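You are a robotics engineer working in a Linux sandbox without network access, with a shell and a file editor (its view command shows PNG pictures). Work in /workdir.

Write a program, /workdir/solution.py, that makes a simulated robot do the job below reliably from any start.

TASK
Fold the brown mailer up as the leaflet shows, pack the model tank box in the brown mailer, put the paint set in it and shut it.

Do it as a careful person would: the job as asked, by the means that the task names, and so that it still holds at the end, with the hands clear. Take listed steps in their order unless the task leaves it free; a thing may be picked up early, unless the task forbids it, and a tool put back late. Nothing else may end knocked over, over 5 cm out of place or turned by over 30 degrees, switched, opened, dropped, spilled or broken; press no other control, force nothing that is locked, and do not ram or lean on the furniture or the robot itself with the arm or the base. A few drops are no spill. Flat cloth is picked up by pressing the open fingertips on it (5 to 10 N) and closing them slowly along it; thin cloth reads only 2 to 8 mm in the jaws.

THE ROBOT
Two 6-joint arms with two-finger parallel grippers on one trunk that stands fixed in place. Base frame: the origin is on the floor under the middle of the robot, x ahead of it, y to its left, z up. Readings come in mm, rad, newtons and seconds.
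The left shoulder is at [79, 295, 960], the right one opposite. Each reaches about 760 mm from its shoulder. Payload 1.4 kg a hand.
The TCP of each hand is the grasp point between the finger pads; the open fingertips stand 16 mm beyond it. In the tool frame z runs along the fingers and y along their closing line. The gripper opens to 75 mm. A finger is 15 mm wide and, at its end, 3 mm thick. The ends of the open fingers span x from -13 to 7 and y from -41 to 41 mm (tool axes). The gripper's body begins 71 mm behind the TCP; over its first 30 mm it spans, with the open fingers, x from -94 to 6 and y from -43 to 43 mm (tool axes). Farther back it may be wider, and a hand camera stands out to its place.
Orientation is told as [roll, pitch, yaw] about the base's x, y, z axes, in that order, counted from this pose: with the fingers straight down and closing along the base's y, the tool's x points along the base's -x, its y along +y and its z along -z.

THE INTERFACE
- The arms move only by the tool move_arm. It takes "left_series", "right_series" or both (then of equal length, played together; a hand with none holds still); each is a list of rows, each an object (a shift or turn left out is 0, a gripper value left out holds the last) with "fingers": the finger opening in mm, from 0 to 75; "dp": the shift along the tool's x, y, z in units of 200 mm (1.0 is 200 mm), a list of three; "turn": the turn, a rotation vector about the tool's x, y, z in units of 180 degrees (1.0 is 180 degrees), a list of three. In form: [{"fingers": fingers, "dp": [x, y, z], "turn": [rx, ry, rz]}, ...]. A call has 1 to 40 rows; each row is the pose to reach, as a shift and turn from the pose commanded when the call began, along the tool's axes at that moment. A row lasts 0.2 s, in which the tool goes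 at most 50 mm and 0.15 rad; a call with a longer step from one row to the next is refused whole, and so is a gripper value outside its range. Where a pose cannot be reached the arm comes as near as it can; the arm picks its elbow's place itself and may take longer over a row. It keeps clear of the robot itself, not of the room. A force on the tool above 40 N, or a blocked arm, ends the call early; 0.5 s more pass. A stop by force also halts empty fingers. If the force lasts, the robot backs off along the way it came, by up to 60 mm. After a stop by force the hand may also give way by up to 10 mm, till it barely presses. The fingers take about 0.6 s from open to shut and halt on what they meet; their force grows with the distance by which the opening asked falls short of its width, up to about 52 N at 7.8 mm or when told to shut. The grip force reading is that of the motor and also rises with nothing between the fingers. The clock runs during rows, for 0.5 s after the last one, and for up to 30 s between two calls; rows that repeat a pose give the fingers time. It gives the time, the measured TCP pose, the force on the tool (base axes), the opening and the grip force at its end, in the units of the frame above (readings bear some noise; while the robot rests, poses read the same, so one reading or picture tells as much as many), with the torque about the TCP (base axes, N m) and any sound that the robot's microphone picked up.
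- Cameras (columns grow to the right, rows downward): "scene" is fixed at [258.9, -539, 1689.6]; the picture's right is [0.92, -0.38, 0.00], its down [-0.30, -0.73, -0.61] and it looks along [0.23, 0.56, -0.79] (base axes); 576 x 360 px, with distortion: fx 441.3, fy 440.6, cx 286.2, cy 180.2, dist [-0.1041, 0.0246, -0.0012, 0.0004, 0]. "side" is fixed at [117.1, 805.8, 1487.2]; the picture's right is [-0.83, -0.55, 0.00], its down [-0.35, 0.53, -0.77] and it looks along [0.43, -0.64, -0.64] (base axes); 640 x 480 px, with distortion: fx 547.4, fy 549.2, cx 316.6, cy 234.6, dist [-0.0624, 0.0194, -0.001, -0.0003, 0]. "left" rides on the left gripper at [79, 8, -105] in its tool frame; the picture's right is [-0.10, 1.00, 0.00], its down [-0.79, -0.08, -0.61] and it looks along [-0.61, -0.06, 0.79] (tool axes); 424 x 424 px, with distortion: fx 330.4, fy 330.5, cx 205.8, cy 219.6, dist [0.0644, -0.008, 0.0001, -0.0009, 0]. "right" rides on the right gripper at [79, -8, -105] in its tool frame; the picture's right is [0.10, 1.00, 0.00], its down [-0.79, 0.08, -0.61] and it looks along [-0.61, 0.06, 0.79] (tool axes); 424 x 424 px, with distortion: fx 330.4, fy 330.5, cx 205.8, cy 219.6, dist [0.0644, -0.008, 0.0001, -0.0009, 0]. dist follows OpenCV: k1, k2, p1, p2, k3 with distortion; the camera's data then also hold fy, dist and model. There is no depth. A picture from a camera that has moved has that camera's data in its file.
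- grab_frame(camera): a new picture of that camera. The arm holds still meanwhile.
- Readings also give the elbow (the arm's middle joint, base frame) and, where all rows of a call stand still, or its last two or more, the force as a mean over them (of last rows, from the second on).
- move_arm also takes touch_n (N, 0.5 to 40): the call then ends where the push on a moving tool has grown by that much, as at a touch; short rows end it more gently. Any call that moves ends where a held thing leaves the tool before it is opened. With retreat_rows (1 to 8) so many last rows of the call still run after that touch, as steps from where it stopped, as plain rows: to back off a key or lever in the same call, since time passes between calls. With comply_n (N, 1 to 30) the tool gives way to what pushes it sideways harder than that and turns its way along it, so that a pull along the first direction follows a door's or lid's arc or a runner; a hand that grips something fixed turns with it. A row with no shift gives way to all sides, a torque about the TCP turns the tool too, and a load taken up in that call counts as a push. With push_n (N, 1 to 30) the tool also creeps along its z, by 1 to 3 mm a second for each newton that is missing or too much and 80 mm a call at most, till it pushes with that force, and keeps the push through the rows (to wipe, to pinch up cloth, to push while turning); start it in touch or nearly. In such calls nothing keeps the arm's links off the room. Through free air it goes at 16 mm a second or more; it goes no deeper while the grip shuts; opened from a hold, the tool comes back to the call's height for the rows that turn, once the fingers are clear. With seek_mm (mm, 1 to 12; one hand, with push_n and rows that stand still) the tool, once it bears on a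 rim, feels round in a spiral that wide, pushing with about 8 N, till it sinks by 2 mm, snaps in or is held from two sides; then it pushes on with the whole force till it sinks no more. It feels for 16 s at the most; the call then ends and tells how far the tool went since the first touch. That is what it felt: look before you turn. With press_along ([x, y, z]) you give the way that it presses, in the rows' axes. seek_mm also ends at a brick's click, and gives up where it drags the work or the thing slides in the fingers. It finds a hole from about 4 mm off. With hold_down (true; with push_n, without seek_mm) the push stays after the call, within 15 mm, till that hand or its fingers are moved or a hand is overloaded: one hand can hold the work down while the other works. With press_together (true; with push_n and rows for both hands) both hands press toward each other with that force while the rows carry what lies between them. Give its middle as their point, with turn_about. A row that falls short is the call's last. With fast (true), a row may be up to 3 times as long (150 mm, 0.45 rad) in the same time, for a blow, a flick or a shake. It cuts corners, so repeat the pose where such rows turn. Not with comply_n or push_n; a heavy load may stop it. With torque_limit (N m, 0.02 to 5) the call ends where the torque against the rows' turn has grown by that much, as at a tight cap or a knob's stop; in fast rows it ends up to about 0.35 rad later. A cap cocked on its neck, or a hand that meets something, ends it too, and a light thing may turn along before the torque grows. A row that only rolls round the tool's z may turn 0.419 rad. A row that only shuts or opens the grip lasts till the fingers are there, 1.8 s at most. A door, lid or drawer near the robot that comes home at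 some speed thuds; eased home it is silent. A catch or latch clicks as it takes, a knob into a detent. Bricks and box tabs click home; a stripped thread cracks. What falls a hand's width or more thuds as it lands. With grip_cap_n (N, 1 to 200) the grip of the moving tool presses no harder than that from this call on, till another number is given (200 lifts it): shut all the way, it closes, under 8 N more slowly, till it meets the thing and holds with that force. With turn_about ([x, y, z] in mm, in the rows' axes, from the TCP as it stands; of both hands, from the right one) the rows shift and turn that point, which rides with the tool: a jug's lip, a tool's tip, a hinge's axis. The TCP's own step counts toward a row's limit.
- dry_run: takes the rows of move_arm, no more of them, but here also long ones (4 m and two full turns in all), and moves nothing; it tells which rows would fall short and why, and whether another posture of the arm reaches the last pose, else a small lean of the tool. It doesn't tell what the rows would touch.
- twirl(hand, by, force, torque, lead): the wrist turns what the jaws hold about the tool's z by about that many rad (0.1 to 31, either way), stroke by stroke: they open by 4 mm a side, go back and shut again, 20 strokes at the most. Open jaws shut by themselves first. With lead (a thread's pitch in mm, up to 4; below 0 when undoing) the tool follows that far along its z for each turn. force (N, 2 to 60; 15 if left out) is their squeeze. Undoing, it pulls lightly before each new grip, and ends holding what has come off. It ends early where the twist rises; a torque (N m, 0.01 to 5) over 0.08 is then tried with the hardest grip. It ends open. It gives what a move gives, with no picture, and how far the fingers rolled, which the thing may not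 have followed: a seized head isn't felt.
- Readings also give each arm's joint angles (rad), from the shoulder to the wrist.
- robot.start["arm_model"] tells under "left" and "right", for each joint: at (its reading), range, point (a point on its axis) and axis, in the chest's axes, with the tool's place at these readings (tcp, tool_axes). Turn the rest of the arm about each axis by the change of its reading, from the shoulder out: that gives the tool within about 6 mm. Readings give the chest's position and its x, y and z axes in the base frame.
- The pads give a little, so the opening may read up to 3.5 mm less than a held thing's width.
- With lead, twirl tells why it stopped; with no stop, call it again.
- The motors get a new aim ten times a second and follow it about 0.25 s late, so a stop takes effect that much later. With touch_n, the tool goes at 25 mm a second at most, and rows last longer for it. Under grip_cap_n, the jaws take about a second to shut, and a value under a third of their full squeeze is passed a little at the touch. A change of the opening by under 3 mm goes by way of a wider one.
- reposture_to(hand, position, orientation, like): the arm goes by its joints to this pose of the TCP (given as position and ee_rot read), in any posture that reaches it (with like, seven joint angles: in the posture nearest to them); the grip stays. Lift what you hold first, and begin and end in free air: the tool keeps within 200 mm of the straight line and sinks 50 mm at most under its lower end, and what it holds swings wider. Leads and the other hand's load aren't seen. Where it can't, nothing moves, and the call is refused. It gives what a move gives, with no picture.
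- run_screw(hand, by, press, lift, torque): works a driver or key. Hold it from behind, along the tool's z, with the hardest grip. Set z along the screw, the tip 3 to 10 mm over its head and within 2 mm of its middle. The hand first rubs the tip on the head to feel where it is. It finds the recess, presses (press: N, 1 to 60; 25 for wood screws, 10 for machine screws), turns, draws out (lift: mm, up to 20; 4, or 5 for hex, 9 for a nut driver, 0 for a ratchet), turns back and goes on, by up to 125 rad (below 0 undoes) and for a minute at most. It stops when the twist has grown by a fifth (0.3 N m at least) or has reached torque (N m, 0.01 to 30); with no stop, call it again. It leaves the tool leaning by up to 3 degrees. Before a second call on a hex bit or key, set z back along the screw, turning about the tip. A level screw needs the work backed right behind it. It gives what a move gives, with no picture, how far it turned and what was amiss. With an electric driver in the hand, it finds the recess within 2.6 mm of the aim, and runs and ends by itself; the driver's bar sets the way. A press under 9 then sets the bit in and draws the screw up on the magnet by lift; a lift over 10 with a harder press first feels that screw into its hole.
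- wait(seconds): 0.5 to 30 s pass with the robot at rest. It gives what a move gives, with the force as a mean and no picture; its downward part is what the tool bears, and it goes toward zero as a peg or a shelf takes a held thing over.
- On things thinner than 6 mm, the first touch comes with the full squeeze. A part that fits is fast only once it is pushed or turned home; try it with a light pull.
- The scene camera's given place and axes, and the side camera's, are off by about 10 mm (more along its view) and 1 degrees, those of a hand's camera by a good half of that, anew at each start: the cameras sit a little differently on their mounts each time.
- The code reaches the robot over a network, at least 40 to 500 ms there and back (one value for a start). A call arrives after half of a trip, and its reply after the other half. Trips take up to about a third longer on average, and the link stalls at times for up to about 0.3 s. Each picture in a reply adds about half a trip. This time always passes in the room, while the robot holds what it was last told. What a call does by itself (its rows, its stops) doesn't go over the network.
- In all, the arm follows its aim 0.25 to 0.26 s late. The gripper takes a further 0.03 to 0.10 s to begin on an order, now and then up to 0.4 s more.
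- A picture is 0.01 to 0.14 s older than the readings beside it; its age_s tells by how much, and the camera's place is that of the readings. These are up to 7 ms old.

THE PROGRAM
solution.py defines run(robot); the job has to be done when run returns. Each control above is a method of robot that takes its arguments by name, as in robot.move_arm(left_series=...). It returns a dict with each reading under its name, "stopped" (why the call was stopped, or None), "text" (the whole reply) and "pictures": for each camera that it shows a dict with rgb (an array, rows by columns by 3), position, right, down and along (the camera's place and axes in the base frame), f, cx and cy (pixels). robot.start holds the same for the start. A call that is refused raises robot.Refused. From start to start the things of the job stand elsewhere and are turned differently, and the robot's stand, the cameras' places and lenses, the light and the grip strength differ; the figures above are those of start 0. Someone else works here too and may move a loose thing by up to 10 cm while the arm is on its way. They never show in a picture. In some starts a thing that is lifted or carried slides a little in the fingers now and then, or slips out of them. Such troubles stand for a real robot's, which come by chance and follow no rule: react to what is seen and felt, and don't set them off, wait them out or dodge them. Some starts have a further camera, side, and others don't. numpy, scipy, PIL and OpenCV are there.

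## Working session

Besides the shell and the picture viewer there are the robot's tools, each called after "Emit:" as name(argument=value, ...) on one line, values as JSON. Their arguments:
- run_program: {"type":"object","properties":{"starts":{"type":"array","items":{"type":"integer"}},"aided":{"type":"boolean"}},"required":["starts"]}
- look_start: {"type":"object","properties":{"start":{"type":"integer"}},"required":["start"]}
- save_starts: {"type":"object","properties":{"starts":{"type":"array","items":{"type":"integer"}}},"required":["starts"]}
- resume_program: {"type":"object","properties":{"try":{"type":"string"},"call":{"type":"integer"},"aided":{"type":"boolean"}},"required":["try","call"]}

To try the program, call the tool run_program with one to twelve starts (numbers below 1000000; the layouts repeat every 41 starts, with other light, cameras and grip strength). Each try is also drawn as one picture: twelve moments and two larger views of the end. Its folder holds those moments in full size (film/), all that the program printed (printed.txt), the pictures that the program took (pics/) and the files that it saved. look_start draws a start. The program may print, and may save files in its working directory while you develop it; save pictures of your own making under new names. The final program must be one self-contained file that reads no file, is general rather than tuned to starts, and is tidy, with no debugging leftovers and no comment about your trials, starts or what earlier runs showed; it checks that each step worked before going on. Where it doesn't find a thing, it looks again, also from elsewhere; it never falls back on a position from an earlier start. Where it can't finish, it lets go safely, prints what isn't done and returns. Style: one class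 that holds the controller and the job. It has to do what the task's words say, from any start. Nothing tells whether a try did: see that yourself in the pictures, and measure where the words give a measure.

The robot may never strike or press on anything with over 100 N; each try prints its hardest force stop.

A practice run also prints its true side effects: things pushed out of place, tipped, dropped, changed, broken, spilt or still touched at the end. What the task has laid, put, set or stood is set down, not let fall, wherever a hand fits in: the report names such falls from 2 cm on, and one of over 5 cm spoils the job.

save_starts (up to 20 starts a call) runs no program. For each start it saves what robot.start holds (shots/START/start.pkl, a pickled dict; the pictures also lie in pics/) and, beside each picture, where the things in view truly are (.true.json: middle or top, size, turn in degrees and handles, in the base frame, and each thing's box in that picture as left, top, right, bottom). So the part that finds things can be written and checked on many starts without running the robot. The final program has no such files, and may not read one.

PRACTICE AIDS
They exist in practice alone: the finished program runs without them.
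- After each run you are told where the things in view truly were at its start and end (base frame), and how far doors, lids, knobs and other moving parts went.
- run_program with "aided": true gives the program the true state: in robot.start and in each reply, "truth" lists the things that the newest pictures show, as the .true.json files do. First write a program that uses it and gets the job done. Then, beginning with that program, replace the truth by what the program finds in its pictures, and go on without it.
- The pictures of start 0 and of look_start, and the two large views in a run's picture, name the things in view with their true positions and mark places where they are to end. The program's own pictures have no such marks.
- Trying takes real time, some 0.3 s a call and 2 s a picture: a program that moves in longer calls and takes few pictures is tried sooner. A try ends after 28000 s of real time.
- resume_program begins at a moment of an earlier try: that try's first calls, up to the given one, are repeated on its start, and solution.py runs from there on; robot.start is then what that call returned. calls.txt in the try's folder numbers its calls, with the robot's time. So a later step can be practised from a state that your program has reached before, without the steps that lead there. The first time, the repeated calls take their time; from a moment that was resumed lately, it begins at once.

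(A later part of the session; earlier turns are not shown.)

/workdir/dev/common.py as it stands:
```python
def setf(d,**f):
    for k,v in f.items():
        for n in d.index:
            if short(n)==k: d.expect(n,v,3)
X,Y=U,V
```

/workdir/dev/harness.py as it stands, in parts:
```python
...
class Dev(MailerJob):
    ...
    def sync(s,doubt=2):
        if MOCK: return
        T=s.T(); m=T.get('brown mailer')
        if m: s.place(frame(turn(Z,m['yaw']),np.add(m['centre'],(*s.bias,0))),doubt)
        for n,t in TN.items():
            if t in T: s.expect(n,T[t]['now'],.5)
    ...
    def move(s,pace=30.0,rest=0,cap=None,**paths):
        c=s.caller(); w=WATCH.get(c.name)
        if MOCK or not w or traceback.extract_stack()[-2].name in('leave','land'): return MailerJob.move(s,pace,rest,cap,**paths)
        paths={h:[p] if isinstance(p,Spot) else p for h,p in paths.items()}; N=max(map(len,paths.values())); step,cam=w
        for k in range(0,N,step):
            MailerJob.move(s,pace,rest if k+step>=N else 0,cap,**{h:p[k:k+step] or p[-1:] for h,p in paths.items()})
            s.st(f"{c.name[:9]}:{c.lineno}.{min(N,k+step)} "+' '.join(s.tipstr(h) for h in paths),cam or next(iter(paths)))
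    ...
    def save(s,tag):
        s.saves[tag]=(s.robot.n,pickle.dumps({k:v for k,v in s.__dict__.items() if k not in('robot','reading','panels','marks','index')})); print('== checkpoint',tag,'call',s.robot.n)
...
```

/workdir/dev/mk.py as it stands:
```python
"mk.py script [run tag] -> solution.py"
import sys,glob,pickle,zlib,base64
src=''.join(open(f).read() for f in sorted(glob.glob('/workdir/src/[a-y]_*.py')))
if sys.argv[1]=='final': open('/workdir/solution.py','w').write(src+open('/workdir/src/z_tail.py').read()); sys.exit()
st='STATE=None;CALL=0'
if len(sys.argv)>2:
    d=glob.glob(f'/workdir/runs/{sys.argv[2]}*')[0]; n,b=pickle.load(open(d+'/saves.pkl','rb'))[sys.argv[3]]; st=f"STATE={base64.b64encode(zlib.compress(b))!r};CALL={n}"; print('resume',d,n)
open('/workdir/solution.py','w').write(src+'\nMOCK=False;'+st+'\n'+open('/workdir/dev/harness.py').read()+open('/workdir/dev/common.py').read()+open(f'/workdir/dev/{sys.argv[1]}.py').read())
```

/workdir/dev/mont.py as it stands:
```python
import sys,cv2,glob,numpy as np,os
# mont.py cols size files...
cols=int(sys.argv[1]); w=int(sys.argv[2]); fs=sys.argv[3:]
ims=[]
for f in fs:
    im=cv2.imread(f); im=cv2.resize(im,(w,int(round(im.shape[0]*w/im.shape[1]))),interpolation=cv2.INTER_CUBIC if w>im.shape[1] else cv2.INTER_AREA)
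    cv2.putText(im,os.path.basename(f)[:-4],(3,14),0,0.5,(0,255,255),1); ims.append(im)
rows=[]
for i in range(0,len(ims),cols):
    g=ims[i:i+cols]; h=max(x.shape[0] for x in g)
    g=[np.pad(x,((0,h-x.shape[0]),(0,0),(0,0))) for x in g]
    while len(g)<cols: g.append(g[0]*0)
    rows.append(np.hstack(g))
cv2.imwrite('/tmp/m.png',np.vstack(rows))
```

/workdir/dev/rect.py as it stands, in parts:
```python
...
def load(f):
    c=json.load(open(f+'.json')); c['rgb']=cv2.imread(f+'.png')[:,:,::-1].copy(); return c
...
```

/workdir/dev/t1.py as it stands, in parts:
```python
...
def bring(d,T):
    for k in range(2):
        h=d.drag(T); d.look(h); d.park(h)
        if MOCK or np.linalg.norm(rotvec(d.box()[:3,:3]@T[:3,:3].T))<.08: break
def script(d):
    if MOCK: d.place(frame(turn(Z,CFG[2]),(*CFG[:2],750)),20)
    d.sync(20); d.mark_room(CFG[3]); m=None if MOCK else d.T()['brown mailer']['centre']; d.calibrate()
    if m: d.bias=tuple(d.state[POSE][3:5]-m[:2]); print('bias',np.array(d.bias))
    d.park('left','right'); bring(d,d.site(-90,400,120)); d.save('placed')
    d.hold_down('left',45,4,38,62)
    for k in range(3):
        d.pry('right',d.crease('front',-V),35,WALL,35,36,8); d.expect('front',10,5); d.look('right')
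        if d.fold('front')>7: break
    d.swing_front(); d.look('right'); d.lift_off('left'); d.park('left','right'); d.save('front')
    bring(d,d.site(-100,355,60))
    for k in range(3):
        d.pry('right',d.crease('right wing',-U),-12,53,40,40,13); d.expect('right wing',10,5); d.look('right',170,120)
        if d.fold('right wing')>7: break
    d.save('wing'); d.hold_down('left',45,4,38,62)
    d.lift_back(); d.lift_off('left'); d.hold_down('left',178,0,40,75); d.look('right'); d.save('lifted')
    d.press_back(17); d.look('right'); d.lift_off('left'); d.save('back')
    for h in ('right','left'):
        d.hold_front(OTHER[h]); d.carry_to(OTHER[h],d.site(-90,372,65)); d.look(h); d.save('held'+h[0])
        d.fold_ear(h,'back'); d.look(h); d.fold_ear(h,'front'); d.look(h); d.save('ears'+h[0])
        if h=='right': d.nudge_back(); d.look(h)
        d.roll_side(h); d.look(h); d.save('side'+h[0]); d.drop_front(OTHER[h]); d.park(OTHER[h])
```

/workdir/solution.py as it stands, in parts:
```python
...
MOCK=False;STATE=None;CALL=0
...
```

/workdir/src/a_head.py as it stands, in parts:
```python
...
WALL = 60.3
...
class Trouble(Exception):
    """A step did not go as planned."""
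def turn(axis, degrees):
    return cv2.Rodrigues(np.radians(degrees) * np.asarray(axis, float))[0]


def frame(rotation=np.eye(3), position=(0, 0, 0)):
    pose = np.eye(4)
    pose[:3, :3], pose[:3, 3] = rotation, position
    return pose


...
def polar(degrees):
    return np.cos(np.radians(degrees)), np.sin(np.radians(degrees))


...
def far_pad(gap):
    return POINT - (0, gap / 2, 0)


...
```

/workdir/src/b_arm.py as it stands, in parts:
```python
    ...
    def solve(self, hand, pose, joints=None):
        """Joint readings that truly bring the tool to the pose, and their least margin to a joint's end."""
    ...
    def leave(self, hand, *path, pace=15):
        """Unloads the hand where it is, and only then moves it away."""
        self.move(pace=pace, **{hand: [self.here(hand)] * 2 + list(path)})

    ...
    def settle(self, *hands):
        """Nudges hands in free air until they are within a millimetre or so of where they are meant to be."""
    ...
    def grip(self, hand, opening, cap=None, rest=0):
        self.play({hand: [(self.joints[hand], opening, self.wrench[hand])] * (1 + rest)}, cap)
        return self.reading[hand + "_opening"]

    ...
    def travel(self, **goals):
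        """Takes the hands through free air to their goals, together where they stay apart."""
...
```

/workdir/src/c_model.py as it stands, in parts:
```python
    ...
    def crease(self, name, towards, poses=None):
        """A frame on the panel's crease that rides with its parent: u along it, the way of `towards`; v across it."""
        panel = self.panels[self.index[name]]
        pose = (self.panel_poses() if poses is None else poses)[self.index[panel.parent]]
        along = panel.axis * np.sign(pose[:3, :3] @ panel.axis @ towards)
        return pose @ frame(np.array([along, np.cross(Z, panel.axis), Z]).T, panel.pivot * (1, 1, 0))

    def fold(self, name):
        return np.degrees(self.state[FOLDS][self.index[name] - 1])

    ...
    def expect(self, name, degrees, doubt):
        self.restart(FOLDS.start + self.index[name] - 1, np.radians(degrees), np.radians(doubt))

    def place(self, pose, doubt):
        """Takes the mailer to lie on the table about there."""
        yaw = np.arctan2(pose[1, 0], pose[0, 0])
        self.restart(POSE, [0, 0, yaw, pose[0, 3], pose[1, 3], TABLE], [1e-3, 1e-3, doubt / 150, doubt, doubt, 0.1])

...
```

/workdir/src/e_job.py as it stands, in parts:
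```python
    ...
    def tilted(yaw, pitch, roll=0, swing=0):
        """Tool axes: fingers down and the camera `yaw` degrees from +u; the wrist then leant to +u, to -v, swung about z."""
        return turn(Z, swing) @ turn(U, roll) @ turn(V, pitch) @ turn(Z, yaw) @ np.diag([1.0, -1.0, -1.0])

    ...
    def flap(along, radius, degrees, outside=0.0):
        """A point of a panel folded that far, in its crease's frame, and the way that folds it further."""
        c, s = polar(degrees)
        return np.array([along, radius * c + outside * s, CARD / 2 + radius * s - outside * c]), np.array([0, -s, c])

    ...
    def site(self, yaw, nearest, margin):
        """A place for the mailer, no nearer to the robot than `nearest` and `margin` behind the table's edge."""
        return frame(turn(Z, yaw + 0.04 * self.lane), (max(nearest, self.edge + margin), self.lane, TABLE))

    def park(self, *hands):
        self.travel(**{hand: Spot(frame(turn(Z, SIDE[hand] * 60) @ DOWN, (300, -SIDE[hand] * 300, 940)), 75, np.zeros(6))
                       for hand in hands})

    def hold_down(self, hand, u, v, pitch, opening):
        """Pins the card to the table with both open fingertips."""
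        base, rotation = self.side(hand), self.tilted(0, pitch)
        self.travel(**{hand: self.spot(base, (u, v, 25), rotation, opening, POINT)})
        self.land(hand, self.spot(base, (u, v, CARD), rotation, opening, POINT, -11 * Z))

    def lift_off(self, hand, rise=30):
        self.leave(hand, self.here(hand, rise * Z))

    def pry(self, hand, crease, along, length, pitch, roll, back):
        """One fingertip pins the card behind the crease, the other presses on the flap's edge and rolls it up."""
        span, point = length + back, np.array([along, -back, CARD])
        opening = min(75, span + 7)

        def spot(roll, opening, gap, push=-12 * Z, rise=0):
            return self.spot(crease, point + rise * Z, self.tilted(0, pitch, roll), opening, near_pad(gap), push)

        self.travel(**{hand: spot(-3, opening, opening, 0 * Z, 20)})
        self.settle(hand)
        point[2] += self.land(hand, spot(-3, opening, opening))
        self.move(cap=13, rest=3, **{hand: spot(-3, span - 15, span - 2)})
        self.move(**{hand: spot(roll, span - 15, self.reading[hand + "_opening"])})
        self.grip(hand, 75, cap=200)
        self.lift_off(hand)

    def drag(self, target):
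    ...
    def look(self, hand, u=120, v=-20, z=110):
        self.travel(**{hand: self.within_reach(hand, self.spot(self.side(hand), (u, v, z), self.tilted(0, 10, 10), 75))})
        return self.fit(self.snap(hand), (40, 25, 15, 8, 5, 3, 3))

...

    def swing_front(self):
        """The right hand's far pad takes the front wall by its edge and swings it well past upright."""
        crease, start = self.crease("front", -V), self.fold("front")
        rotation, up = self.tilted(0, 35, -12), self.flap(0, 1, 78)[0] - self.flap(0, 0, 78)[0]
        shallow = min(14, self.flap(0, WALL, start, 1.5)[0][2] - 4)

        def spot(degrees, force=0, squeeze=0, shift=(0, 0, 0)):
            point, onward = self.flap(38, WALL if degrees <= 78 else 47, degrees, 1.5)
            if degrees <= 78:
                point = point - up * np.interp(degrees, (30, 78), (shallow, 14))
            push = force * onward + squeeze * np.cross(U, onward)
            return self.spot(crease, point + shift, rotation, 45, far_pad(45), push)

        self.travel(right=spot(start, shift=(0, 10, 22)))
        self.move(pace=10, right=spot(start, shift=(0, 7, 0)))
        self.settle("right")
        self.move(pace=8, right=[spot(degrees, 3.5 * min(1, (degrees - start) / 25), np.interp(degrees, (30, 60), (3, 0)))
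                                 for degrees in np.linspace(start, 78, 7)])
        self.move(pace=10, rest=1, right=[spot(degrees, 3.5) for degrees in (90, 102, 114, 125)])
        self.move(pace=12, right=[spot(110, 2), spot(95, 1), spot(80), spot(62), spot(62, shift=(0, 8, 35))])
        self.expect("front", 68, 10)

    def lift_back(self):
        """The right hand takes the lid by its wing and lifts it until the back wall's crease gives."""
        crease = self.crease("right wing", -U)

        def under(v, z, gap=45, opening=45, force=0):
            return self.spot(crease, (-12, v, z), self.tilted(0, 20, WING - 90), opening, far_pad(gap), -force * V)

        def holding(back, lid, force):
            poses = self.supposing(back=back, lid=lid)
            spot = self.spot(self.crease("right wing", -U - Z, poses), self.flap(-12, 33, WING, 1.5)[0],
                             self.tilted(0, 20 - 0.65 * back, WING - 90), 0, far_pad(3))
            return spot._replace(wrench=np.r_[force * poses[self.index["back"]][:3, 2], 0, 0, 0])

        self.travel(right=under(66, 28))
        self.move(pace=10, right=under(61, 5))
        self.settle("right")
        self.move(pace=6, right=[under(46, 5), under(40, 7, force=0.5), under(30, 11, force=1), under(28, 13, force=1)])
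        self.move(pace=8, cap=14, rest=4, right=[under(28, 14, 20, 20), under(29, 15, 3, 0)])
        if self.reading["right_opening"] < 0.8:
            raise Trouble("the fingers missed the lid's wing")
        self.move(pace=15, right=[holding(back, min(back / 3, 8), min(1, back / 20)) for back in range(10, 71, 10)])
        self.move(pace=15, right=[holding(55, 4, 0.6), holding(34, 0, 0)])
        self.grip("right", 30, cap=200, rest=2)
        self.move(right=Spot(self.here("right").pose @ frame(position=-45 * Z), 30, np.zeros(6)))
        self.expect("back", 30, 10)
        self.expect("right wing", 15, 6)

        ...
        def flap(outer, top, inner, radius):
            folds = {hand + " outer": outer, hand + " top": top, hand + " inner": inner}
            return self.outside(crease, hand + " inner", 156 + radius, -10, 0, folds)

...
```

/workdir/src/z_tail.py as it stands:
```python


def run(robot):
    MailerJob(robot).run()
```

Emit:
run_program(starts=[6], aided=true)

```text
start 6: the program ran to its end; ended at 133 s after 83 calls; force stops 1, the hardest at 40 N; side effects: mailer lid is still touched; picture: runs/056_start6/film.png
truly, at the start (base frame, mm): brown mailer middle [359.0, -21.0, 751.0], turned -83.0 degrees; model tank box middle [369.0, 354.0, 760.0], turned -59.0 degrees; brown mailer inside top [363.0, -20.0, 753.0], turned -83.0 degrees; paint set middle [631.0, -86.0, 758.0], turned -169.0 degrees; brown mailer left wall top middle [342.0, 131.0, 751.0], turned to -0.0 degrees (shut 90.0, open 0.0); brown mailer right front ear middle [292.0, -137.0, 751.0], turned to -0.0 degrees (shut 90.0, open 0.0); brown mailer left inner wall middle [338.0, 164.0, 751.0], turned to -0.0 degrees (shut 90.0, open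 0.0); brown mailer left outer wall middle [346.0, 97.0, 751.0], turned to 0.0 degrees (shut 90.0, open 0.0); brown mailer right outer wall middle [373.0, -139.0, 751.0], turned to 0.0 degrees (shut 90.0, open 0.0); brown mailer left front ear middle [267.0, 77.0, 751.0], turned to -0.0 degrees (shut 90.0, open 0.0); brown mailer front wall middle [278.0, -30.0, 751.0], turned to 0.0 degrees (shut 90.0, open 0.0); brown mailer right wall top middle [377.0, -173.0, 751.0], turned to -0.0 degrees (shut 90.0, open 0.0); brown mailer right inner wall middle [381.0, -206.0, 751.0], turned to -0.0 degrees (shut 90.0, open 0.0); brown mailer left back ear middle [427.0, 95.0, 751.0], turned to 0.0 degrees (shut 90.0, open 0.0); brown mailer right back ear middle [452.0, -119.0, 751.0], turned to 0.0 degrees (shut 90.0, open 0.0); brown mailer back wall middle [441.0, -12.0, 751.0], turned to -0.0 degrees (shut 90.0, open 0.0)
truly, at the end (base frame, mm): brown mailer middle [371.0, -19.0, 752.0], turned -86.0 degrees; model tank box middle [369.0, 354.0, 760.0], turned -59.0 degrees; brown mailer inside top [375.0, -19.0, 753.0], turned -86.0 degrees; paint set middle [662.0, -102.0, 758.0], turned -167.0 degrees; brown mailer right lid wing middle [540.0, -107.0, 752.0], turned to 0.7 degrees (shut 90.0, open 0.0); brown mailer right back ear middle [459.0, -121.0, 752.0], turned to 0.2 degrees (shut 90.0, open 0.0); brown mailer lid middle [533.0, -8.0, 751.0], turned to 0.0 degrees (shut 90.0, open 0.0); brown mailer tuck flap middle [609.0, -3.0, 752.0], turned to 0.3 degrees (shut 90.0, open 0.0); brown mailer back wall middle [453.0, -14.0, 752.0], turned to -0.1 degrees (shut 90.0, open 0.0); brown mailer right outer wall middle [379.0, -138.0, 752.0], turned to 0.1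 degrees (shut 90.0, open 0.0); brown mailer right wall top middle [381.0, -172.0, 752.0], turned to -0.0 degrees (shut 90.0, open 0.0); brown mailer right inner wall middle [384.0, -205.0, 752.0], turned to -0.0 degrees (shut 90.0, open 0.0); brown mailer left lid wing middle [526.0, 91.0, 752.0], turned to 0.2 degrees (shut 90.0, open 0.0); brown mailer left back ear middle [444.0, 93.0, 752.0], turned to 0.3 degrees (shut 90.0, open 0.0); brown mailer left inner wall middle [358.0, 166.0, 752.0], turned to -0.0 degrees (shut 90.0, open 0.0); brown mailer right front ear middle [298.0, -132.0, 757.0], turned to 0.0 degrees (shut 90.0, open 0.0)
truly, parts that move: brown mailer left wall top turns from 90 (shut) to 0 (open) degrees: -0 at the start, -0 to -0 on the way, -0 at the end; brown mailer right front ear turns from 90 (shut) to 0 (open) degrees: -0 at the start, -0 to -0 on the way, 0 at the end; brown mailer left inner wall turns from 90 (shut) to 0 (open) degrees: -0 at the start, -0 to -0 on the way, -0 at the end; brown mailer left outer wall turns from 90 (shut) to 0 (open) degrees: 0 at the start, 0 to 0.2 on the way, 0.1 at the end; brown mailer right outer wall turns from 90 (shut) to 0 (open) degrees: 0 at the start, 0 to 0.3 on the way, 0.1 at the end; brown mailer left front ear turns from 90 (shut) to 0 (open) degrees: -0 at the start, -0 to 0.2 on the way, 0.2 at the end; brown mailer front wall turns from 90 (shut) to 0 (open) degrees: 0 at the start, 0 to 11.2 on the way, 11.2 at the end; brown mailer right wall top turns from 90 (shut) to 0 (open) degrees: -0 at the start, -0 to -0 on the way, -0 at the end
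bias [1.6 5.2]
[23 t39] LOOK bring x=384 y=-23 yaw=-85
[31 t52] LOOK bring x=394 yaw=-87
== checkpoint placed call 32
[45 t75] LOOK script front=10
[48 t78] swing_fro:759.1 r(35,-97,10) m(1,-2,-2) F(0,-2,4) g45.1/0 
[51 t83] swing_fro:761.7 r(29,-14,70) m(-5,28,16) F(1,-3,-1) g45.1/0 x=399 y=-21 yaw=-84
[53 t85] swing_fro:763.4 r(35,12,52) m(2,16,4) F(-1,-2,1) g45.1/0 
[55 t88] swing_fro:764.5 r(32,-65,86) m(-1,0,1) F(-0,-0,-2) g45.1/0 
[57 t91] LOOK script 
== checkpoint front call 59
[66 t107] LOOK bring x=374 y=-18 yaw=-86
[74 t120] LOOK bring x=368
  TXT 81 stopped in row 4 (right hand): the force on the tool passed its limit at 40 N (the readings are from after the stop); the commanded pose is now the measured one
TROUBLE a move was cut short: stopped in row 4 (right hand): the force on the tool passed its limit at 40 N (the readings are from after the stop); the commanded pose is now the measured one
  File "solution.py", line 1006, in script
    d.pry('right',d.crease('right wing',-U),-12,53,40,40,13); d.expect('right wing',10,5); d.look('right',170,120)
    ~~~~~^^^^^^^^^^^^^^^^^^^^^^^^^^^^^^^^^^^^^^^^^^^^^^^^^^^
  File "solution.py", line 687, in pry
    self.move(cap=13, rest=3, **{hand: spot(-3, span - 15, span - 2)})
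    ~~~~~~~~~^^^^^^^^^^^^^^^^^^^^^^^^^^^^^^^^^^^^^^^^^^^^^^^^^^^^^^^^^
  File "solution.py", line 955, in move
    if MOCK or not w or traceback.extract_stack()[-2].name in('leave','land'): return MailerJob.move(s,pace,rest,cap,**paths)
                                                                                      ~~~~~~~~~~~~~~^^^^^^^^^^^^^^^^^^^^^^^^^

[83 t132] at trouble x=371 y=-19 yaw=-86
real s 209
```

```bash
cd /workdir; cat > dev/rd.py <<'E'
import pickle,sys,glob,numpy as np
R=pickle.load(open(glob.glob(f'/workdir/runs/{sys.argv[1]}*')[0]+'/read.pkl','rb')); a,b=map(int,sys.argv[2:4])
for n,k,r in R:
    if a<=n<=b and k!='grab_frame': print(n,f"t{r['clock']:.1f}",*[f"| {h[0]} {np.round(r[h+'_position']).astype(int)} F{np.round(r[h+'_contact_force'],1)} T{np.round(r[h+'_torque'],1)} g{r[h+'_opening']:.1f}/{r[h+'_grip_force']:.0f}" for h in(sys.argv[4:] or('left','right'))])
E
python dev/rd.py 056 36 42 right; python dev/rd.py 056 76 82 right; grep -n "def raise_wall" -A16 dev/common_old2.py dev/common_old.py | cut -d- -f3- | cut -c1-220| head -24; grep -n "def pinch" -A16 dev/common_old2.py | cut -c1-220 | head -20; ls runs/056*/pics | head -40
```

```text
36 t63.0 | r [314 -69 782] F[ 1.5 -0.2  1. ] T[-0.  0. -0.] g74.8/0
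37 t63.8 | r [316 -65 784] F[ 0.6  0.1 -2.7] T[ 0. -0.  0.] g74.8/0
38 t65.2 | r [315 -66 767] F[-0.1 -1.6  6.7] T[-0.1  0.1  0.1] g74.8/0
39 t66.5 | r [313 -68 765] F[ 1.6  0.  10.3] T[0.  0.2 0.1] g74.8/0
40 t67.9 | r [316 -69 764] F[-3.3 -2.8 17.5] T[ 0.  -0.6 -0.2] g65.1/11
41 t69.8 | r [337 -66 787] F[-3.4 -1.9 12.1] T[-0.  -0.3 -0. ] g55.4/0
42 t70.8 | r [332 -66 793] F[-1.9 -1.4 15. ] T[ 0.  -0.4  0. ] g74.0/0
76 t125.6 | r [ 539 -115  782] F[-2.5 -2.1  0.5] T[0.  0.  0.1] g75.0/0
77 t126.6 | r [ 543 -115  783] F[ 2.3  0.2 -0.6] T[0.  0.1 0. ] g75.0/0
78 t127.5 | r [ 538 -116  778] F[-3.4 -1.4  1.3] T[ 0.   0.  -0.1] g75.0/0
79 t128.9 | r [ 540 -116  762] F[-3.5  0.4  5.5] T[-0.1  0.  -0.1] g75.0/0
80 t130.2 | r [ 537 -118  759] F[-1.7 -0.2 11.7] T[ 0. -0. -0.] g74.9/0
81 t132.1 | r [ 543 -111  764] F[ 1.3  0.1 -0.3] T[ 0. -0.  0.] g58.0/0
dev/common_old2.py:56:def raise_wall(d,h,C,a,a0,end,pitch=20,lean=18,g=45,L=60.3,T=5):
    R=rot(pitch,-lean); top=90-lean; e=flap(a,L,a0,1.5); at=outer(g)
    d0=min(14,(e[2]-4)/polar(top)[1]); P=lambda th,dd:flap(a,L,th,1.5)-dd*rad(top)
    d.travel(**{h:d.spot(C,P(a0,d0)+[0,10,22],R,g,at)}); d.move(pace=10,**{h:d.spot(C,P(a0,d0)+[0,7,0],R,g,at)}); d.settle(h); d.tip(h,at,'before',C)
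    path=[d.spot(C,P(a0,d0),R,g,at,-3*rad(a0))]
    for th in np.linspace(a0,top,7)[1:]:
        path.append(d.spot(C,P(th,np.interp(th,(30,top),(d0,14))),R,g,at,T*min(1,(th-a0)/30)*nrm(th)-np.interp(th,(30,60),(3,0))*rad(th)))
    d.move(pace=8,**{h:path}); d.tip(h,at,'arc',C); d.st('arc',h)
    r=L-14; T=T*L/r
    d.move(pace=8,**{h:[d.spot(C,flap(a,r,th,1.5),R,g,at,T*nrm(th)) for th in np.linspace(top,end,5)[1:]]})
    insist(d,h,C,flap(a,r,end,1.5),R,g,at,T*nrm(end)); d.st('end',h)
    d.move(pace=10,**{h:[d.spot(C,flap(a,r,th,1.5),R,g,at) for th in (end-15,end-35)]+[d.spot(C,flap(a,r,end-35,1.5)+30*rad(top),R,g,at)]}); d.st('free',h)
def give(d,h,p):
    "mm per N at the point"
    tool,axes,points=d.chain(h,d.joints[h]); J=np.cross(axes,p-points).T
    return J@np.diag(1/STIFFNESS)@J.T/1000
def tipin(d,h,C,at): return carry(inverse(C)@d.tool(h),np.array(at)*[1,np.sign(np.linalg.det(C[:3,:3])),1])
7:def pinch(d,h,C,a,length,pitch,roll,cap=10,F=12,r0=-3,back=13,tag=''):
8-    g0=length+back; g=min(75,g0+7); p=np.array([a,-back,3.]); at=inner(g)
9-    d.travel(**{h:d.spot(C,p+[0,0,20],rot(pitch,r0),g,at)}); d.settle(h)
10-    p[2]+=d.land(h,d.spot(C,p,rot(pitch,r0),g,at,push=(0,0,-F))); d.tip(h,at,f'press {p[2]:.1f}',C)
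11-    d.move(cap=cap,**{h:d.spot(C,p,rot(pitch,r0),g0-15,inner(g0-2),push=(0,0,-F))})
12-    g=d.grip(h,g0-15); d.tip(h,inner(g),'shut',C)
13-    if MOCK: g=g0-2
14-    d.move(**{h:d.spot(C,p,rot(pitch,roll),g0-15,inner(g),push=(0,0,-F))}); d.tip(h,inner(d.reading[h+'_opening']),'rolled',C); d.st('rolled',h)
15-    d.grip(h,75); d.leave(h,d.here(h,(0,0,30))); d.st('pinched '+tag,h)
16-def hold(d,h,u,v,pitch=25,lean=0,g=50,F=12,yaw=0):
17-    B=d.side(h); R=d.tilted(yaw,(V,pitch),(U,lean)); at=(5,0,15.3)
18-    d.travel(**{h:d.spot(B,(u,v,25),R,g,at)}); d.land(h,d.spot(B,(u,v,3),R,g,at,push=(0,0,-F))); d.tip(h,at,'hold')
19-def unhold(d,h): d.leave(h,d.here(h,(0,0,30)))
20-def fork(d,h,C,a,length,a0,pitch,angle,depth=20,g=40):
21-    R=rot(pitch,angle-90); c,s=polar(angle); e=flap(a,length,a0,1.5)
22-    d0=min(depth,(e[2]-6)/s); P=lambda th,dd:flap(a,length,th,1.5)-dd*np.array([0,c,s])
23-    d.travel(**{h:d.spot(C,P(a0,d0)+[0,d0*c+10,20],R,g,outer(g))})
000_left.json
000_left.png
000_right.json
000_right.png
000_scene.json
000_scene.png
000_side.json
000_side.png
002_left.json
002_left.png
003_right.json
003_right.png
006_left.json
006_left.png
007_right.json
007_right.png
010_left.json
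010_left.png
011_right.json
011_right.png
013_left.json
013_left.png
014_right.json
014_right.png
017_left.json
017_left.png
018_right.json
018_right.png
028_right.json
028_right.png
038_right.json
038_right.png
055_right.json
055_right.png
059_right.json
059_right.png
063_right.json
063_right.png
065_right.json
065_right.png
```

```bash
cd /workdir; ls runs/056*/pics/*png | tail -12; P=runs/056_start6/pics; python dev/mont.py 3 560 $P/055_right.png $P/059_right.png $P/063_right.png
```

```text
runs/056_start6/pics/028_right.png
runs/056_start6/pics/038_right.png
runs/056_start6/pics/055_right.png
runs/056_start6/pics/059_right.png
runs/056_start6/pics/063_right.png
runs/056_start6/pics/065_right.png
runs/056_start6/pics/067_right.png
runs/056_start6/pics/070_right.png
runs/056_start6/pics/082_right.png
runs/056_start6/pics/092_right.png
runs/056_start6/pics/101_left.png
runs/056_start6/pics/102_right.png
```

View /tmp/m.png

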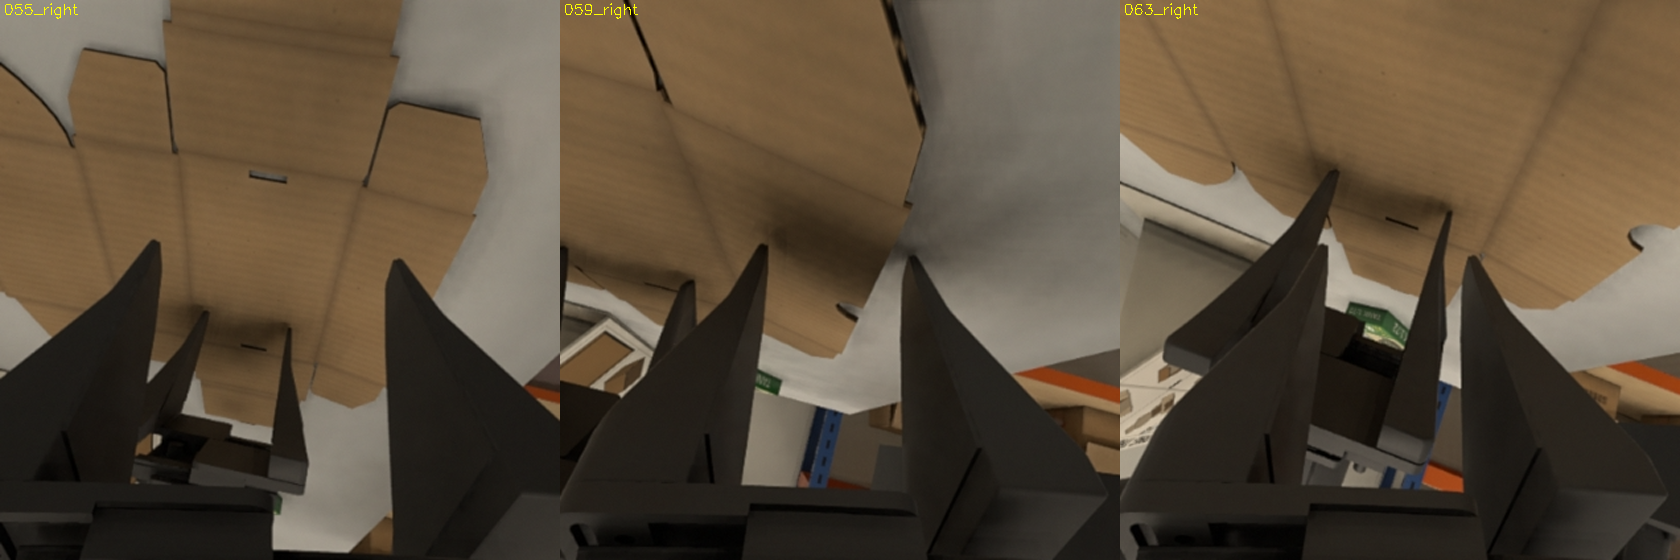

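```bash
cd /workdir
cat > dev/t2.py <<'E'
WATCH.update(pry=(1,None))
def script(d):
    if MOCK: d.place(frame(turn(Z,-88),(394,-21,750)),2)
    for roll in (38,48,48,48):
        try: d.pry('right',d.crease('front',-V),35,WALL,35,roll,8)
        except Trouble as e: print(e); d.grip('right',75,200,2); d.lift_off('right')
        d.st('rest','right'); d.sync()
    d.save('f4'); d.look('right')
    for roll in (36,30,30):
        try: d.pry('right',d.crease('right wing',-U),-12,53,36,roll,13)
        except Trouble as e: print(e); d.grip('right',75,200,2); d.lift_off('right')
        d.st('rest','right'); d.sync()
    d.save('w3')
E
python dev/mk.py t2 056 placed; python dev/mock.py | cut -c1-120 | sed -n '1,14p;30,38p'
```

```text
resume /workdir/runs/056_start6 32
pry:684 r n11 J5:26    fing  
land:218 r n4 J4:42    fing base:-1,front:5 
land:220 r n3 J4:42    fing base:-1,front:5 
pry:687 r n4 J4:43    fing front:-3,base:-1 
pry:688 r n6 J5:22    fing base:-2,front:-2 
pry:689 r n1 J5:22    fing base:-3 
leave:225 r n5 J5:18    fing base:-3 
pry:684 r n14 J5:11    fing  
land:218 r n4 J4:42    fing base:-1,front:5 
land:220 r n3 J4:42    fing base:-1,front:5 
pry:687 r n4 J4:43    fing front:-3,base:-1 
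pry:688 r n8 J5:4    fing front:-3,base:-3 
pry:689 r n1 J5:4    fing base:-3 
the right hand cannot reach [346. -62. 809.]
```

```bash
cd /workdir; python - <<'E'
s=open('src/e_job.py').read()
s=s.replace('''        self.grip(hand, 75, cap=200)
        self.lift_off(hand)
''','''        self.grip(hand, 75, cap=200)
        self.leave(hand, spot(roll - 12, 75, span, 0 * Z, 25))
''')
s=s.replace("shallow = min(14, self.flap(0, WALL, start, 1.5)[0][2] - 4)","shallow = min(14, self.flap(0, WALL, start, 1.5)[0][2] - 7)")
s=s.replace('''        self.settle("right")
        self.move(pace=8, right=[spot(degrees, 3.5 * min''','''        self.settle("right")
        self.move(rest=2, right=spot(start, squeeze=3))
        self.move(pace=8, right=[spot(degrees, 3.5 * min''')
open('src/e_job.py','w').write(s)
s=open('dev/t1.py').read()
a=s.index("    d.hold_down('left',45,4,38,62)\n    for k"); b=s.index("    d.save('wing')")
s=s[:a]+'''    front(d); wing(d); back(d); sides(d)
def pry_until(d,name,need,*a):
    for k in range(4):
        try: d.pry('right',*a)
        except Trouble as e: print(e); d.grip('right',75,200,2); d.lift_off('right')
        if MOCK: d.expect(name,need+1,5)
        d.st('rest','right'); d.sync()
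        if d.fold(name)>need: break
def front(d):
    pry_until(d,'front',17,d.crease('front',-V),35,WALL,35,40,8); d.save('pried')
    d.hold_down('left',45,4,38,62)
    d.swing_front(); d.look('right'); d.lift_off('left'); d.park('left','right'); d.save('front')
    if d.fold('front')<50: raise Trouble('front')
def wing(d):
    bring(d,d.site(-100,355,60))
    pry_until(d,'right wing',9,d.crease('right wing',-U),-12,53,36,36,13)
    d.save('wing')
def back(d):
    d.hold_down('left',45,4,38,62)
'''+s[s.index("    d.lift_back();"):]
s=s.replace("    for h in ('right','left'):\n        d.hold_front","    if d.fold('back')<70: raise Trouble('back')\ndef sides(d,hs=('right','left')):\n    for h in hs:\n        d.hold_front")
i=s.index('def script'); j=s.index('def pry_until')
open('dev/common.py','w').write(s[:i]+s[j:])
open('dev/t1.py','w').write(s[i:j])
open('dev/t2.py','w').write('''WATCH.update(pry=(1,None))
def script(d):
    if MOCK: d.place(frame(turn(Z,-88),(394,-21,750)),2)
    front(d); wing(d); back(d); sides(d)
''')
E
cat > dev/go.sh <<'E'
cd /workdir; python dev/mk.py "$@" && python dev/mock.py 2>&1| cut -c1-130 | grep -E "TROUB|Error|File|cannot|room-|room1?[0-9] |ARM-|ARM1?[0-9] |J.:[0-9] |BODY [a-z]*:-"
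E
sh dev/go.sh t2 056 placed
```

```text
resume /workdir/runs/056_start6 32
roll_side:903 l n12 J4:57  ARM17  fing lfe:1,lbe:5 
```

Emit:
resume_program(try="runs/056_start6", call=32, aided=true)

```text
start 6: the program ran to its end; ended at 115 s after 48 calls; force stops 0; side effects: none; picture: runs/057_start6/film.png
truly, at the start (base frame, mm): brown mailer middle [359.0, -21.0, 751.0], turned -83.0 degrees; model tank box middle [369.0, 354.0, 760.0], turned -59.0 degrees; brown mailer inside top [363.0, -20.0, 753.0], turned -83.0 degrees; paint set middle [631.0, -86.0, 758.0], turned -169.0 degrees; brown mailer left wall top middle [342.0, 131.0, 751.0], turned to -0.0 degrees (shut 90.0, open 0.0); brown mailer right front ear middle [292.0, -137.0, 751.0], turned to -0.0 degrees (shut 90.0, open 0.0); brown mailer left inner wall middle [338.0, 164.0, 751.0], turned to -0.0 degrees (shut 90.0, open 0.0); brown mailer left outer wall middle [346.0, 97.0, 751.0], turned to 0.0 degrees (shut 90.0, open 0.0); brown mailer right outer wall middle [373.0, -139.0, 751.0], turned to 0.0 degrees (shut 90.0, open 0.0); brown mailer left front ear middle [267.0, 77.0, 751.0], turned to -0.0 degrees (shut 90.0, open 0.0); brown mailer front wall middle [278.0, -30.0, 751.0], turned to 0.0 degrees (shut 90.0, open 0.0); brown mailer right wall top middle [377.0, -173.0, 751.0], turned to -0.0 degrees (shut 90.0, open 0.0); brown mailer right inner wall middle [381.0, -206.0, 751.0], turned to -0.0 degrees (shut 90.0, open 0.0); brown mailer left back ear middle [427.0, 95.0, 751.0], turned to 0.0 degrees (shut 90.0, open 0.0); brown mailer right back ear middle [452.0, -119.0, 751.0], turned to 0.0 degrees (shut 90.0, open 0.0); brown mailer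 back wall middle [441.0, -12.0, 751.0], turned to -0.0 degrees (shut 90.0, open 0.0)
truly, at the end (base frame, mm): brown mailer middle [401.0, -22.0, 752.0], turned -84.0 degrees; model tank box middle [369.0, 354.0, 760.0], turned -59.0 degrees; brown mailer inside top [405.0, -22.0, 753.0], turned -84.0 degrees; paint set middle [664.0, -103.0, 758.0], turned -167.0 degrees; brown mailer right front ear middle [341.0, -137.0, 772.0], turned to 0.0 degrees (shut 90.0, open 0.0); brown mailer left inner wall middle [381.0, 162.0, 752.0], turned to -0.0 degrees (shut 90.0, open 0.0); brown mailer right inner wall middle [421.0, -207.0, 752.0], turned to -0.1 degrees (shut 90.0, open 0.0); brown mailer right wall top middle [417.0, -175.0, 752.0], turned to -0.0 degrees (shut 90.0, open 0.0); brown mailer left wall top middle [385.0, 130.0, 752.0], turned to -0.1 degrees (shut 90.0, open 0.0); brown mailer right outer wall middle [413.0, -141.0, 752.0], turned to 0.1 degrees (shut 90.0, open 0.0); brown mailer left front ear middle [318.0, 77.0, 772.0], turned to -1.4 degrees (shut 90.0, open 0.0); brown mailer left outer wall middle [388.0, 96.0, 752.0], turned to 0.1 degrees (shut 90.0, open 0.0); brown mailer front wall middle [329.0, -30.0, 773.0], turned to 45.9 degrees (shut 90.0, open 0.0); mailer leaflet middle [587.0, 417.0, 883.0], turned -94.0 degrees; brown mailer left back ear middle [470.0, 93.0, 752.0], turned to 0.1 degrees (shut 90.0, open 0.0); brown mailer right back ear middle [492.0, -121.0, 752.0], turned to 0.1 degrees (shut 90.0, open 0.0)
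truly, parts that move: brown mailer left wall top turns from 90 (shut) to 0 (open) degrees: -0 at the start, -0.1 to -0 on the way, -0.1 at the end; brown mailer right front ear turns from 90 (shut) to 0 (open) degrees: -0 at the start, -0 to -0 on the way, 0 at the end; brown mailer left inner wall turns from 90 (shut) to 0 (open) degrees: -0 at the start, -0 to -0 on the way, -0 at the end; brown mailer left outer wall turns from 90 (shut) to 0 (open) degrees: 0 at the start, 0 to 0.1 on the way, 0.1 at the end; brown mailer right outer wall turns from 90 (shut) to 0 (open) degrees: 0 at the start, 0 to 0.8 on the way, 0.1 at the end; brown mailer left front ear turns from 90 (shut) to 0 (open) degrees: -0 at the start, -1.5 to -0 on the way, -1.4 at the end; brown mailer front wall turns from 90 (shut) to 0 (open) degrees: 0 at the start, 0 to 90.6 on the way, 45.9 at the end; brown mailer right wall top turns from 90 (shut) to 0 (open) degrees: -0 at the start, -0 to -0 on the way, -0 at the end
[41 t65] pry:687.1 r(33,-82,4) m(2,-5,-3) F(2,-3,16) g64.4/13 x=394 y=-23 yaw=-87
[43 t67] pry:688.1 r(32,-68,22) m(2,-2,-6) F(1,-2,11) g54.2/0 front=11
[46 t70] rest 
[53 t79] pry:687.1 r(33,-82,5) m(3,-4,-1) F(3,-3,18) g64.4/10 
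[55 t82] pry:688.1 r(34,-70,24) m(4,-3,-4) F(1,-5,13) g56.0/12 front=53
[58 t85] rest front=22 x=396
== checkpoint pried call 58
[64 t95] swing_fro:759.1 r(34,-91,15) m(1,-0,-2) F(-1,-0,1) g44.9/0 
[68 t98] swing_fro:761.1 r(34,-82,16) m(-0,1,-0) F(1,-5,2) g45.1/2 front=20
[70 t102] swing_fro:762.7 r(34,-41,55) m(0,-0,1) F(2,-7,1) g45.1/1 front=75
[72 t104] swing_fro:764.4 r(35,-21,43) m(1,-16,-5) F(-0,-7,4) g45.2/2 front=90 lfe=-2 x=401 yaw=-84
[74 t107] swing_fro:765.5 r(34,-65,84) m(-0,-0,1) F(1,1,-2) g44.8/0 front=46
[76 t110] LOOK front 
== checkpoint front call 78
TROUBLE front
  File "solution.py", line 1020, in script
    front(d); wing(d); back(d); sides(d)
    ~~~~~^^^
  File "solution.py", line 1001, in front
    if d.fold('front')<50: raise Trouble('front')
                           ^^^^^^^^^^^^^^^^^^^^^^

[80 t114] at trouble front=46 x=401 y=-22 yaw=-84
real s 123
```

```bash
cd /workdir; python - <<'E'
s=open('src/e_job.py').read()
a=s.index('    def swing_front(self):'); b=s.index('    def lift_back(self):')
s=s[:a]+'''    def swing_front(self):
        """The right hand's far pad swings the front wall up by its edge; then the hand grips it and bends it far in."""
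        crease, start = self.crease("front", -V), self.fold("front")
        shallow = min(14, self.flap(0, WALL, start, 1.5)[0][2] - 7)

        def at_edge(degrees, force=0, squeeze=0, shift=(0, 0, 0)):
            point, onward = self.flap(38, WALL, degrees, 1.5)
            depth = np.interp(degrees, (40, 70), (shallow, 30)) * np.r_[0, polar(78)]
            return self.spot(crease, point - depth + shift, self.tilted(0, 35, -12), 45, far_pad(45),
                             force * onward + squeeze * np.cross(U, onward))

        def gripping(degrees, gap=3, opening=0, push=(0, 0, 0), radius=30):
            point = self.flap(38, radius, degrees, 1.5)[0]
            return self.spot(crease, point, self.tilted(0, 35, degrees - 90), opening, far_pad(gap), push)

        self.travel(right=at_edge(start, shift=(0, 10, 22)))
        self.move(pace=10, right=at_edge(start, shift=(0, 7, 0)))
        self.settle("right")
        self.move(rest=2, right=at_edge(start, squeeze=3))
        self.move(pace=8, right=[at_edge(degrees, 3.5 * min(1, (degrees - start) / 25), np.interp(degrees, (35, 60), (3, 0)))
                                 for degrees in np.linspace(start, 70, 7)])
        self.move(pace=8, rest=3, right=[gripping(78, 25, 25, -3 * V), gripping(78, 10, 10, -2 * V), gripping(78)])
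        if not 0.8 < self.reading["right_opening"] < 6:
            raise Trouble("the fingers missed the front wall")
        self.lift_off("left")
        self.park("left")
        self.move(pace=10, rest=1, right=[gripping(degrees, push=-5 * Z) for degrees in (90, 105, 120, 132)])
        self.move(pace=10, right=[gripping(degrees, push=-2 * Z) for degrees in (115, 98, 80)])
        self.grip("right", 26, rest=2)
        self.move(right=gripping(80, 3, 26, radius=85))
        self.expect("front", 70, 10)

'''+s[b:]
open('src/e_job.py','w').write(s)
s=open('dev/common.py').read()
s=s.replace("d.swing_front(); d.look('right'); d.lift_off('left'); d.park('left','right'); d.save('front')","d.swing_front(); d.look('right'); d.park('right'); d.save('front')")
s=s.replace("def front(d):\n    pry_until(d,'front',17,d.crease('front',-V),35,WALL,35,40,8); d.save('pried')\n","def front(d,pry=True):\n    if pry: pry_until(d,'front',17,d.crease('front',-V),35,WALL,35,40,8); d.save('pried')\n")
open('dev/common.py','w').write(s)
E
sed -i 's/front(d); wing/front(d,0); wing/' dev/t2.py; sed -i 's/    if MOCK: d.place.*/    pass/' dev/t2.py; sh dev/go.sh t2 057 pried
```

```text
resume /workdir/runs/057_start6 58
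swing_front:771 r n11 J5:2    fing  
roll_side:912 l n12 J4:57  ARM17  fing lfe:1,lbe:5 
```

```bash
cd /workdir; python - <<'E'
s=open('src/e_job.py').read()
a=s.index('        self.move(pace=10, rest=1, right=[gripping(degrees, push=-5 * Z)'); b=s.index('    def lift_back(self):')
s=s[:a]+'''        self.move(pace=10, right=gripping(96))
        self.place(target, 5)
        crease = self.crease("front", -V)
        self.move(pace=15, right=gripping(96))
        self.settle("right")
        bends = [gripping(degrees, push=-5 * Z) for degrees in (105, 115, 121, 127, 133)]
        self.move(pace=10, rest=1, right=[spot for spot in bends if self.solve("right", spot.pose)[1] > 0.05])
        self.move(pace=10, right=[gripping(degrees, push=-2 * Z) for degrees in (110, 92)])
        self.grip("right", 36, rest=2)
        self.move(right=gripping(92, 3, 36, radius=85))
        self.expect("front", 70, 10)

'''+s[b:]
s=s.replace("def swing_front(self):","def swing_front(self, target):")
open('src/e_job.py','w').write(s)
s=open('dev/common.py').read()
s=s.replace("d.swing_front();","d.swing_front(d.site(-100,358,60));").replace("    bring(d,d.site(-100,355,60))\n","")
open('dev/common.py','w').write(s)
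E
sh dev/go.sh t2 057 pried
```

```text
resume /workdir/runs/057_start6 58
roll_side:918 l n12 J4:57  ARM17  fing lfe:1,lbe:5 
```

Emit:
resume_program(try="runs/057_start6", call=58, aided=true)

```text
start 6: the program ran to its end; ended at 412 s after 219 calls; force stops 1, the hardest at 40 N; side effects: mailer front is still touched; mailer left side is still touched; mailer left inner is still touched; picture: runs/058_start6/film.png
truly, at the start (base frame, mm): brown mailer middle [359.0, -21.0, 751.0], turned -83.0 degrees; model tank box middle [369.0, 354.0, 760.0], turned -59.0 degrees; brown mailer inside top [363.0, -20.0, 753.0], turned -83.0 degrees; paint set middle [631.0, -86.0, 758.0], turned -169.0 degrees; brown mailer left wall top middle [342.0, 131.0, 751.0], turned to -0.0 degrees (shut 90.0, open 0.0); brown mailer right front ear middle [292.0, -137.0, 751.0], turned to -0.0 degrees (shut 90.0, open 0.0); brown mailer left inner wall middle [338.0, 164.0, 751.0], turned to -0.0 degrees (shut 90.0, open 0.0); brown mailer left outer wall middle [346.0, 97.0, 751.0], turned to 0.0 degrees (shut 90.0, open 0.0); brown mailer right outer wall middle [373.0, -139.0, 751.0], turned to 0.0 degrees (shut 90.0, open 0.0); brown mailer left front ear middle [267.0, 77.0, 751.0], turned to -0.0 degrees (shut 90.0, open 0.0); brown mailer front wall middle [278.0, -30.0, 751.0], turned to 0.0 degrees (shut 90.0, open 0.0); brown mailer right wall top middle [377.0, -173.0, 751.0], turned to -0.0 degrees (shut 90.0, open 0.0); brown mailer right inner wall middle [381.0, -206.0, 751.0], turned to -0.0 degrees (shut 90.0, open 0.0); brown mailer left back ear middle [427.0, 95.0, 751.0], turned to 0.0 degrees (shut 90.0, open 0.0);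 brown mailer right back ear middle [452.0, -119.0, 751.0], turned to 0.0 degrees (shut 90.0, open 0.0); brown mailer back wall middle [441.0, -12.0, 751.0], turned to -0.0 degrees (shut 90.0, open 0.0)
truly, at the end (base frame, mm): brown mailer middle [384.0, -40.0, 752.0], turned -96.0 degrees; model tank box middle [369.0, 354.0, 760.0], turned -59.0 degrees; brown mailer inside top [388.0, -40.0, 754.0], turned -96.0 degrees; paint set middle [670.0, -130.0, 758.0], turned -151.0 degrees; brown mailer left inner wall middle [392.0, 33.0, 790.0], turned to 109.7 degrees (shut 90.0, open 0.0); brown mailer left wall top middle [394.0, 45.0, 816.0], turned to 51.2 degrees (shut 90.0, open 0.0); brown mailer left outer wall middle [394.0, 48.0, 783.0], turned to 89.6 degrees (shut 90.0, open 0.0); brown mailer left front ear middle [365.0, 48.0, 782.0], turned to 89.5 degrees (shut 90.0, open 0.0); brown mailer front wall middle [333.0, -34.0, 783.0], turned to 89.8 degrees (shut 90.0, open 0.0); brown mailer right front ear middle [346.0, -122.0, 781.0], turned to 87.1 degrees (shut 90.0, open 0.0); brown mailer left back ear middle [441.0, 39.0, 789.0], turned to 89.9 degrees (shut 90.0, open 0.0); brown mailer right outer wall middle [372.0, -148.0, 774.0], turned to 47.9 degrees (shut 90.0, open 0.0); brown mailer right inner wall middle [371.0, -161.0, 832.0], turned to 1.2 degrees (shut 90.0, open 0.0); brown mailer right wall top middle [370.0, -168.0, 800.0], turned to 53.4 degrees (shut 90.0, open 0.0); brown mailer right back ear middle [421.0, -131.0, 788.0], turned to 86.5 degrees (shut 90.0, open 0.0); brown mailer back wall middle [451.0, -48.0, 778.0], turned to 59.0 degrees (shut 90.0, open 0.0)
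truly, parts that move: brown mailer left wall top turns from 90 (shut) to 0 (open) degrees: -0 at the start, -0.3 to 71 on the way, 51.2 at the end; brown mailer right front ear turns from 90 (shut) to 0 (open) degrees: -0 at the start, -0 to 161.5 on the way, 87.1 at the end; brown mailer left inner wall turns from 90 (shut) to 0 (open) degrees: -0 at the start, -0 to 109.7 on the way, 109.7 at the end; brown mailer left outer wall turns from 90 (shut) to 0 (open) degrees: 0 at the start, 0 to 90.1 on the way, 89.6 at the end; brown mailer right outer wall turns from 90 (shut) to 0 (open) degrees: 0 at the start, -0.6 to 91.1 on the way, 47.9 at the end; brown mailer left front ear turns from 90 (shut) to 0 (open) degrees: -0 at the start, -1.3 to 168.2 on the way, 89.5 at the end; brown mailer front wall turns from 90 (shut) to 0 (open) degrees: 0 at the start, 0 to 129.2 on the way, 89.8 at the end; brown mailer right wall top turns from 90 (shut) to 0 (open) degrees: -0 at the start, -0 to 94.5 on the way, 53.4 at the end
(33,-60,39) m(-0,1,11) F(1,-3,1) g29.6/0 
[231 t347] hold_fron:853.6 r(26,-43,44) m(-7,8,15) F(-0,-1,2) g2.8/9 front=87 x=394 y=-21
[238 t354] LOOK sides front=89 x=379 y=-26 yaw=-92
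== checkpoint heldl call 238
[241 t359] fold_ear:886.1 l(126,76,17) m(0,-1,-0) F(1,-2,3) g0.0/39 ro=50
[243 t364] fold_ear:888.6 l(93,22,21) m(-1,2,5) F(0,-0,2) g0.0/39 front=87 lbe=80 ro=48 x=382 y=-30 yaw=-95
[245 t367] fold_ear:888.11 l(47,46,12) m(3,0,-4) F(2,-4,-0) g0.0/39 back=54 lbe=159
[247 t370] fold_ear:890.5 l(132,25,42) m(-0,0,0) F(-0,-0,-2) g0.0/39 lbe=83
[249 t374] LOOK sides 
[252 t379] fold_ear:886.1 l(126,-74,16) m(1,-3,-1) F(2,0,2) g0.1/41 
[255 t383] fold_ear:888.6 l(91,-14,17) m(-2,-1,-0) F(2,-4,1) g0.1/40 lfe=88
[257 t386] fold_ear:888.11 l(47,-43,14) m(4,-2,-3) F(1,4,-0) g0.1/40 lfe=168
[259 t389] fold_ear:890.5 l(132,-21,41) m(0,-3,-1) F(-0,3,-1) g0.1/39 lfe=90
[261 t391] LOOK sides 
== checkpoint earsl call 261
[264 t399] roll_side:906.1 l(229,-12,4) m(-1,-3,-2) F(1,-1,2) g0.0/36 r(34,-51,46) m(-2,-0,12) F(-2,2,-1) g2.8/9 y=-34 tilt=3
[268 t402] roll_side:908.1 l(207,-9,5) m(1,-1,-1) F(2,3,-3) g0.0/37 
[270 t403] roll_side:909.1 r(38,-51,39) m(4,-0,10) F(5,-3,10) g3.2/8 front=90 y=-40 tilt=0
[272 t406] roll_side:916.3 l(118,-6,105) m(1,2,0) F(2,-0,-3) g0.0/37 lo=60 lt=13 li=7 y=-42 yaw=-97
[274 t409] roll_side:916.6 l(77,-7,68) m(-3,1,5) F(0,-0,4) g70.2/0 back=57 lbe=96 lo=90 lt=71 li=19
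  TXT 275 stopped in row 7 (left hand): the held thing left the tool; the commanded pose is now the measured one
TROUBLE a move was cut short: stopped in row 7 (left hand): the held thing left the tool; the commanded pose is now the measured one
  File "solution.py", line 1034, in script
    front(d,0); wing(d); back(d); sides(d)
                                  ~~~~~^^^
  File "solution.py", line 1030, in sides
    d.roll_side(h); d.look(h); d.save('side'+h[0]); d.drop_front(OTHER[h]); d.park(OTHER[h])
    ~~~~~~~~~~~^^^
  File "solution.py", line 918, in roll_side
    self.move(pace=10, rest=2, **{hand: [spot(point, gap=min(70, -0.5 - point[1])) for point in down]
    ~~~~~~~~~^^^^^^^^^^^^^^^^^^^^^^^^^^^^^^^^^^^^^^^^^^^^^^^^^^^^^^^^^^^^^^^^^^^^^^^^^^^^^^^^^^^^^^^^
                                  + [spot((10, -10, 28), gap=gap) for gap in (16, 12)]})
                                  ^^^^^^^^^^^^^^^^^^^^^^^^^^^^^^^^^^^^^^^^^^^^^^^^^^^^^^

[277 t412] at trouble front=90 back=59 lfe=90 lbe=90 lo=90 lt=51 li=110 rfe=87 rbe=86 ro=48 rt=53 x=384 y=-40 yaw=-96
real s 594
```

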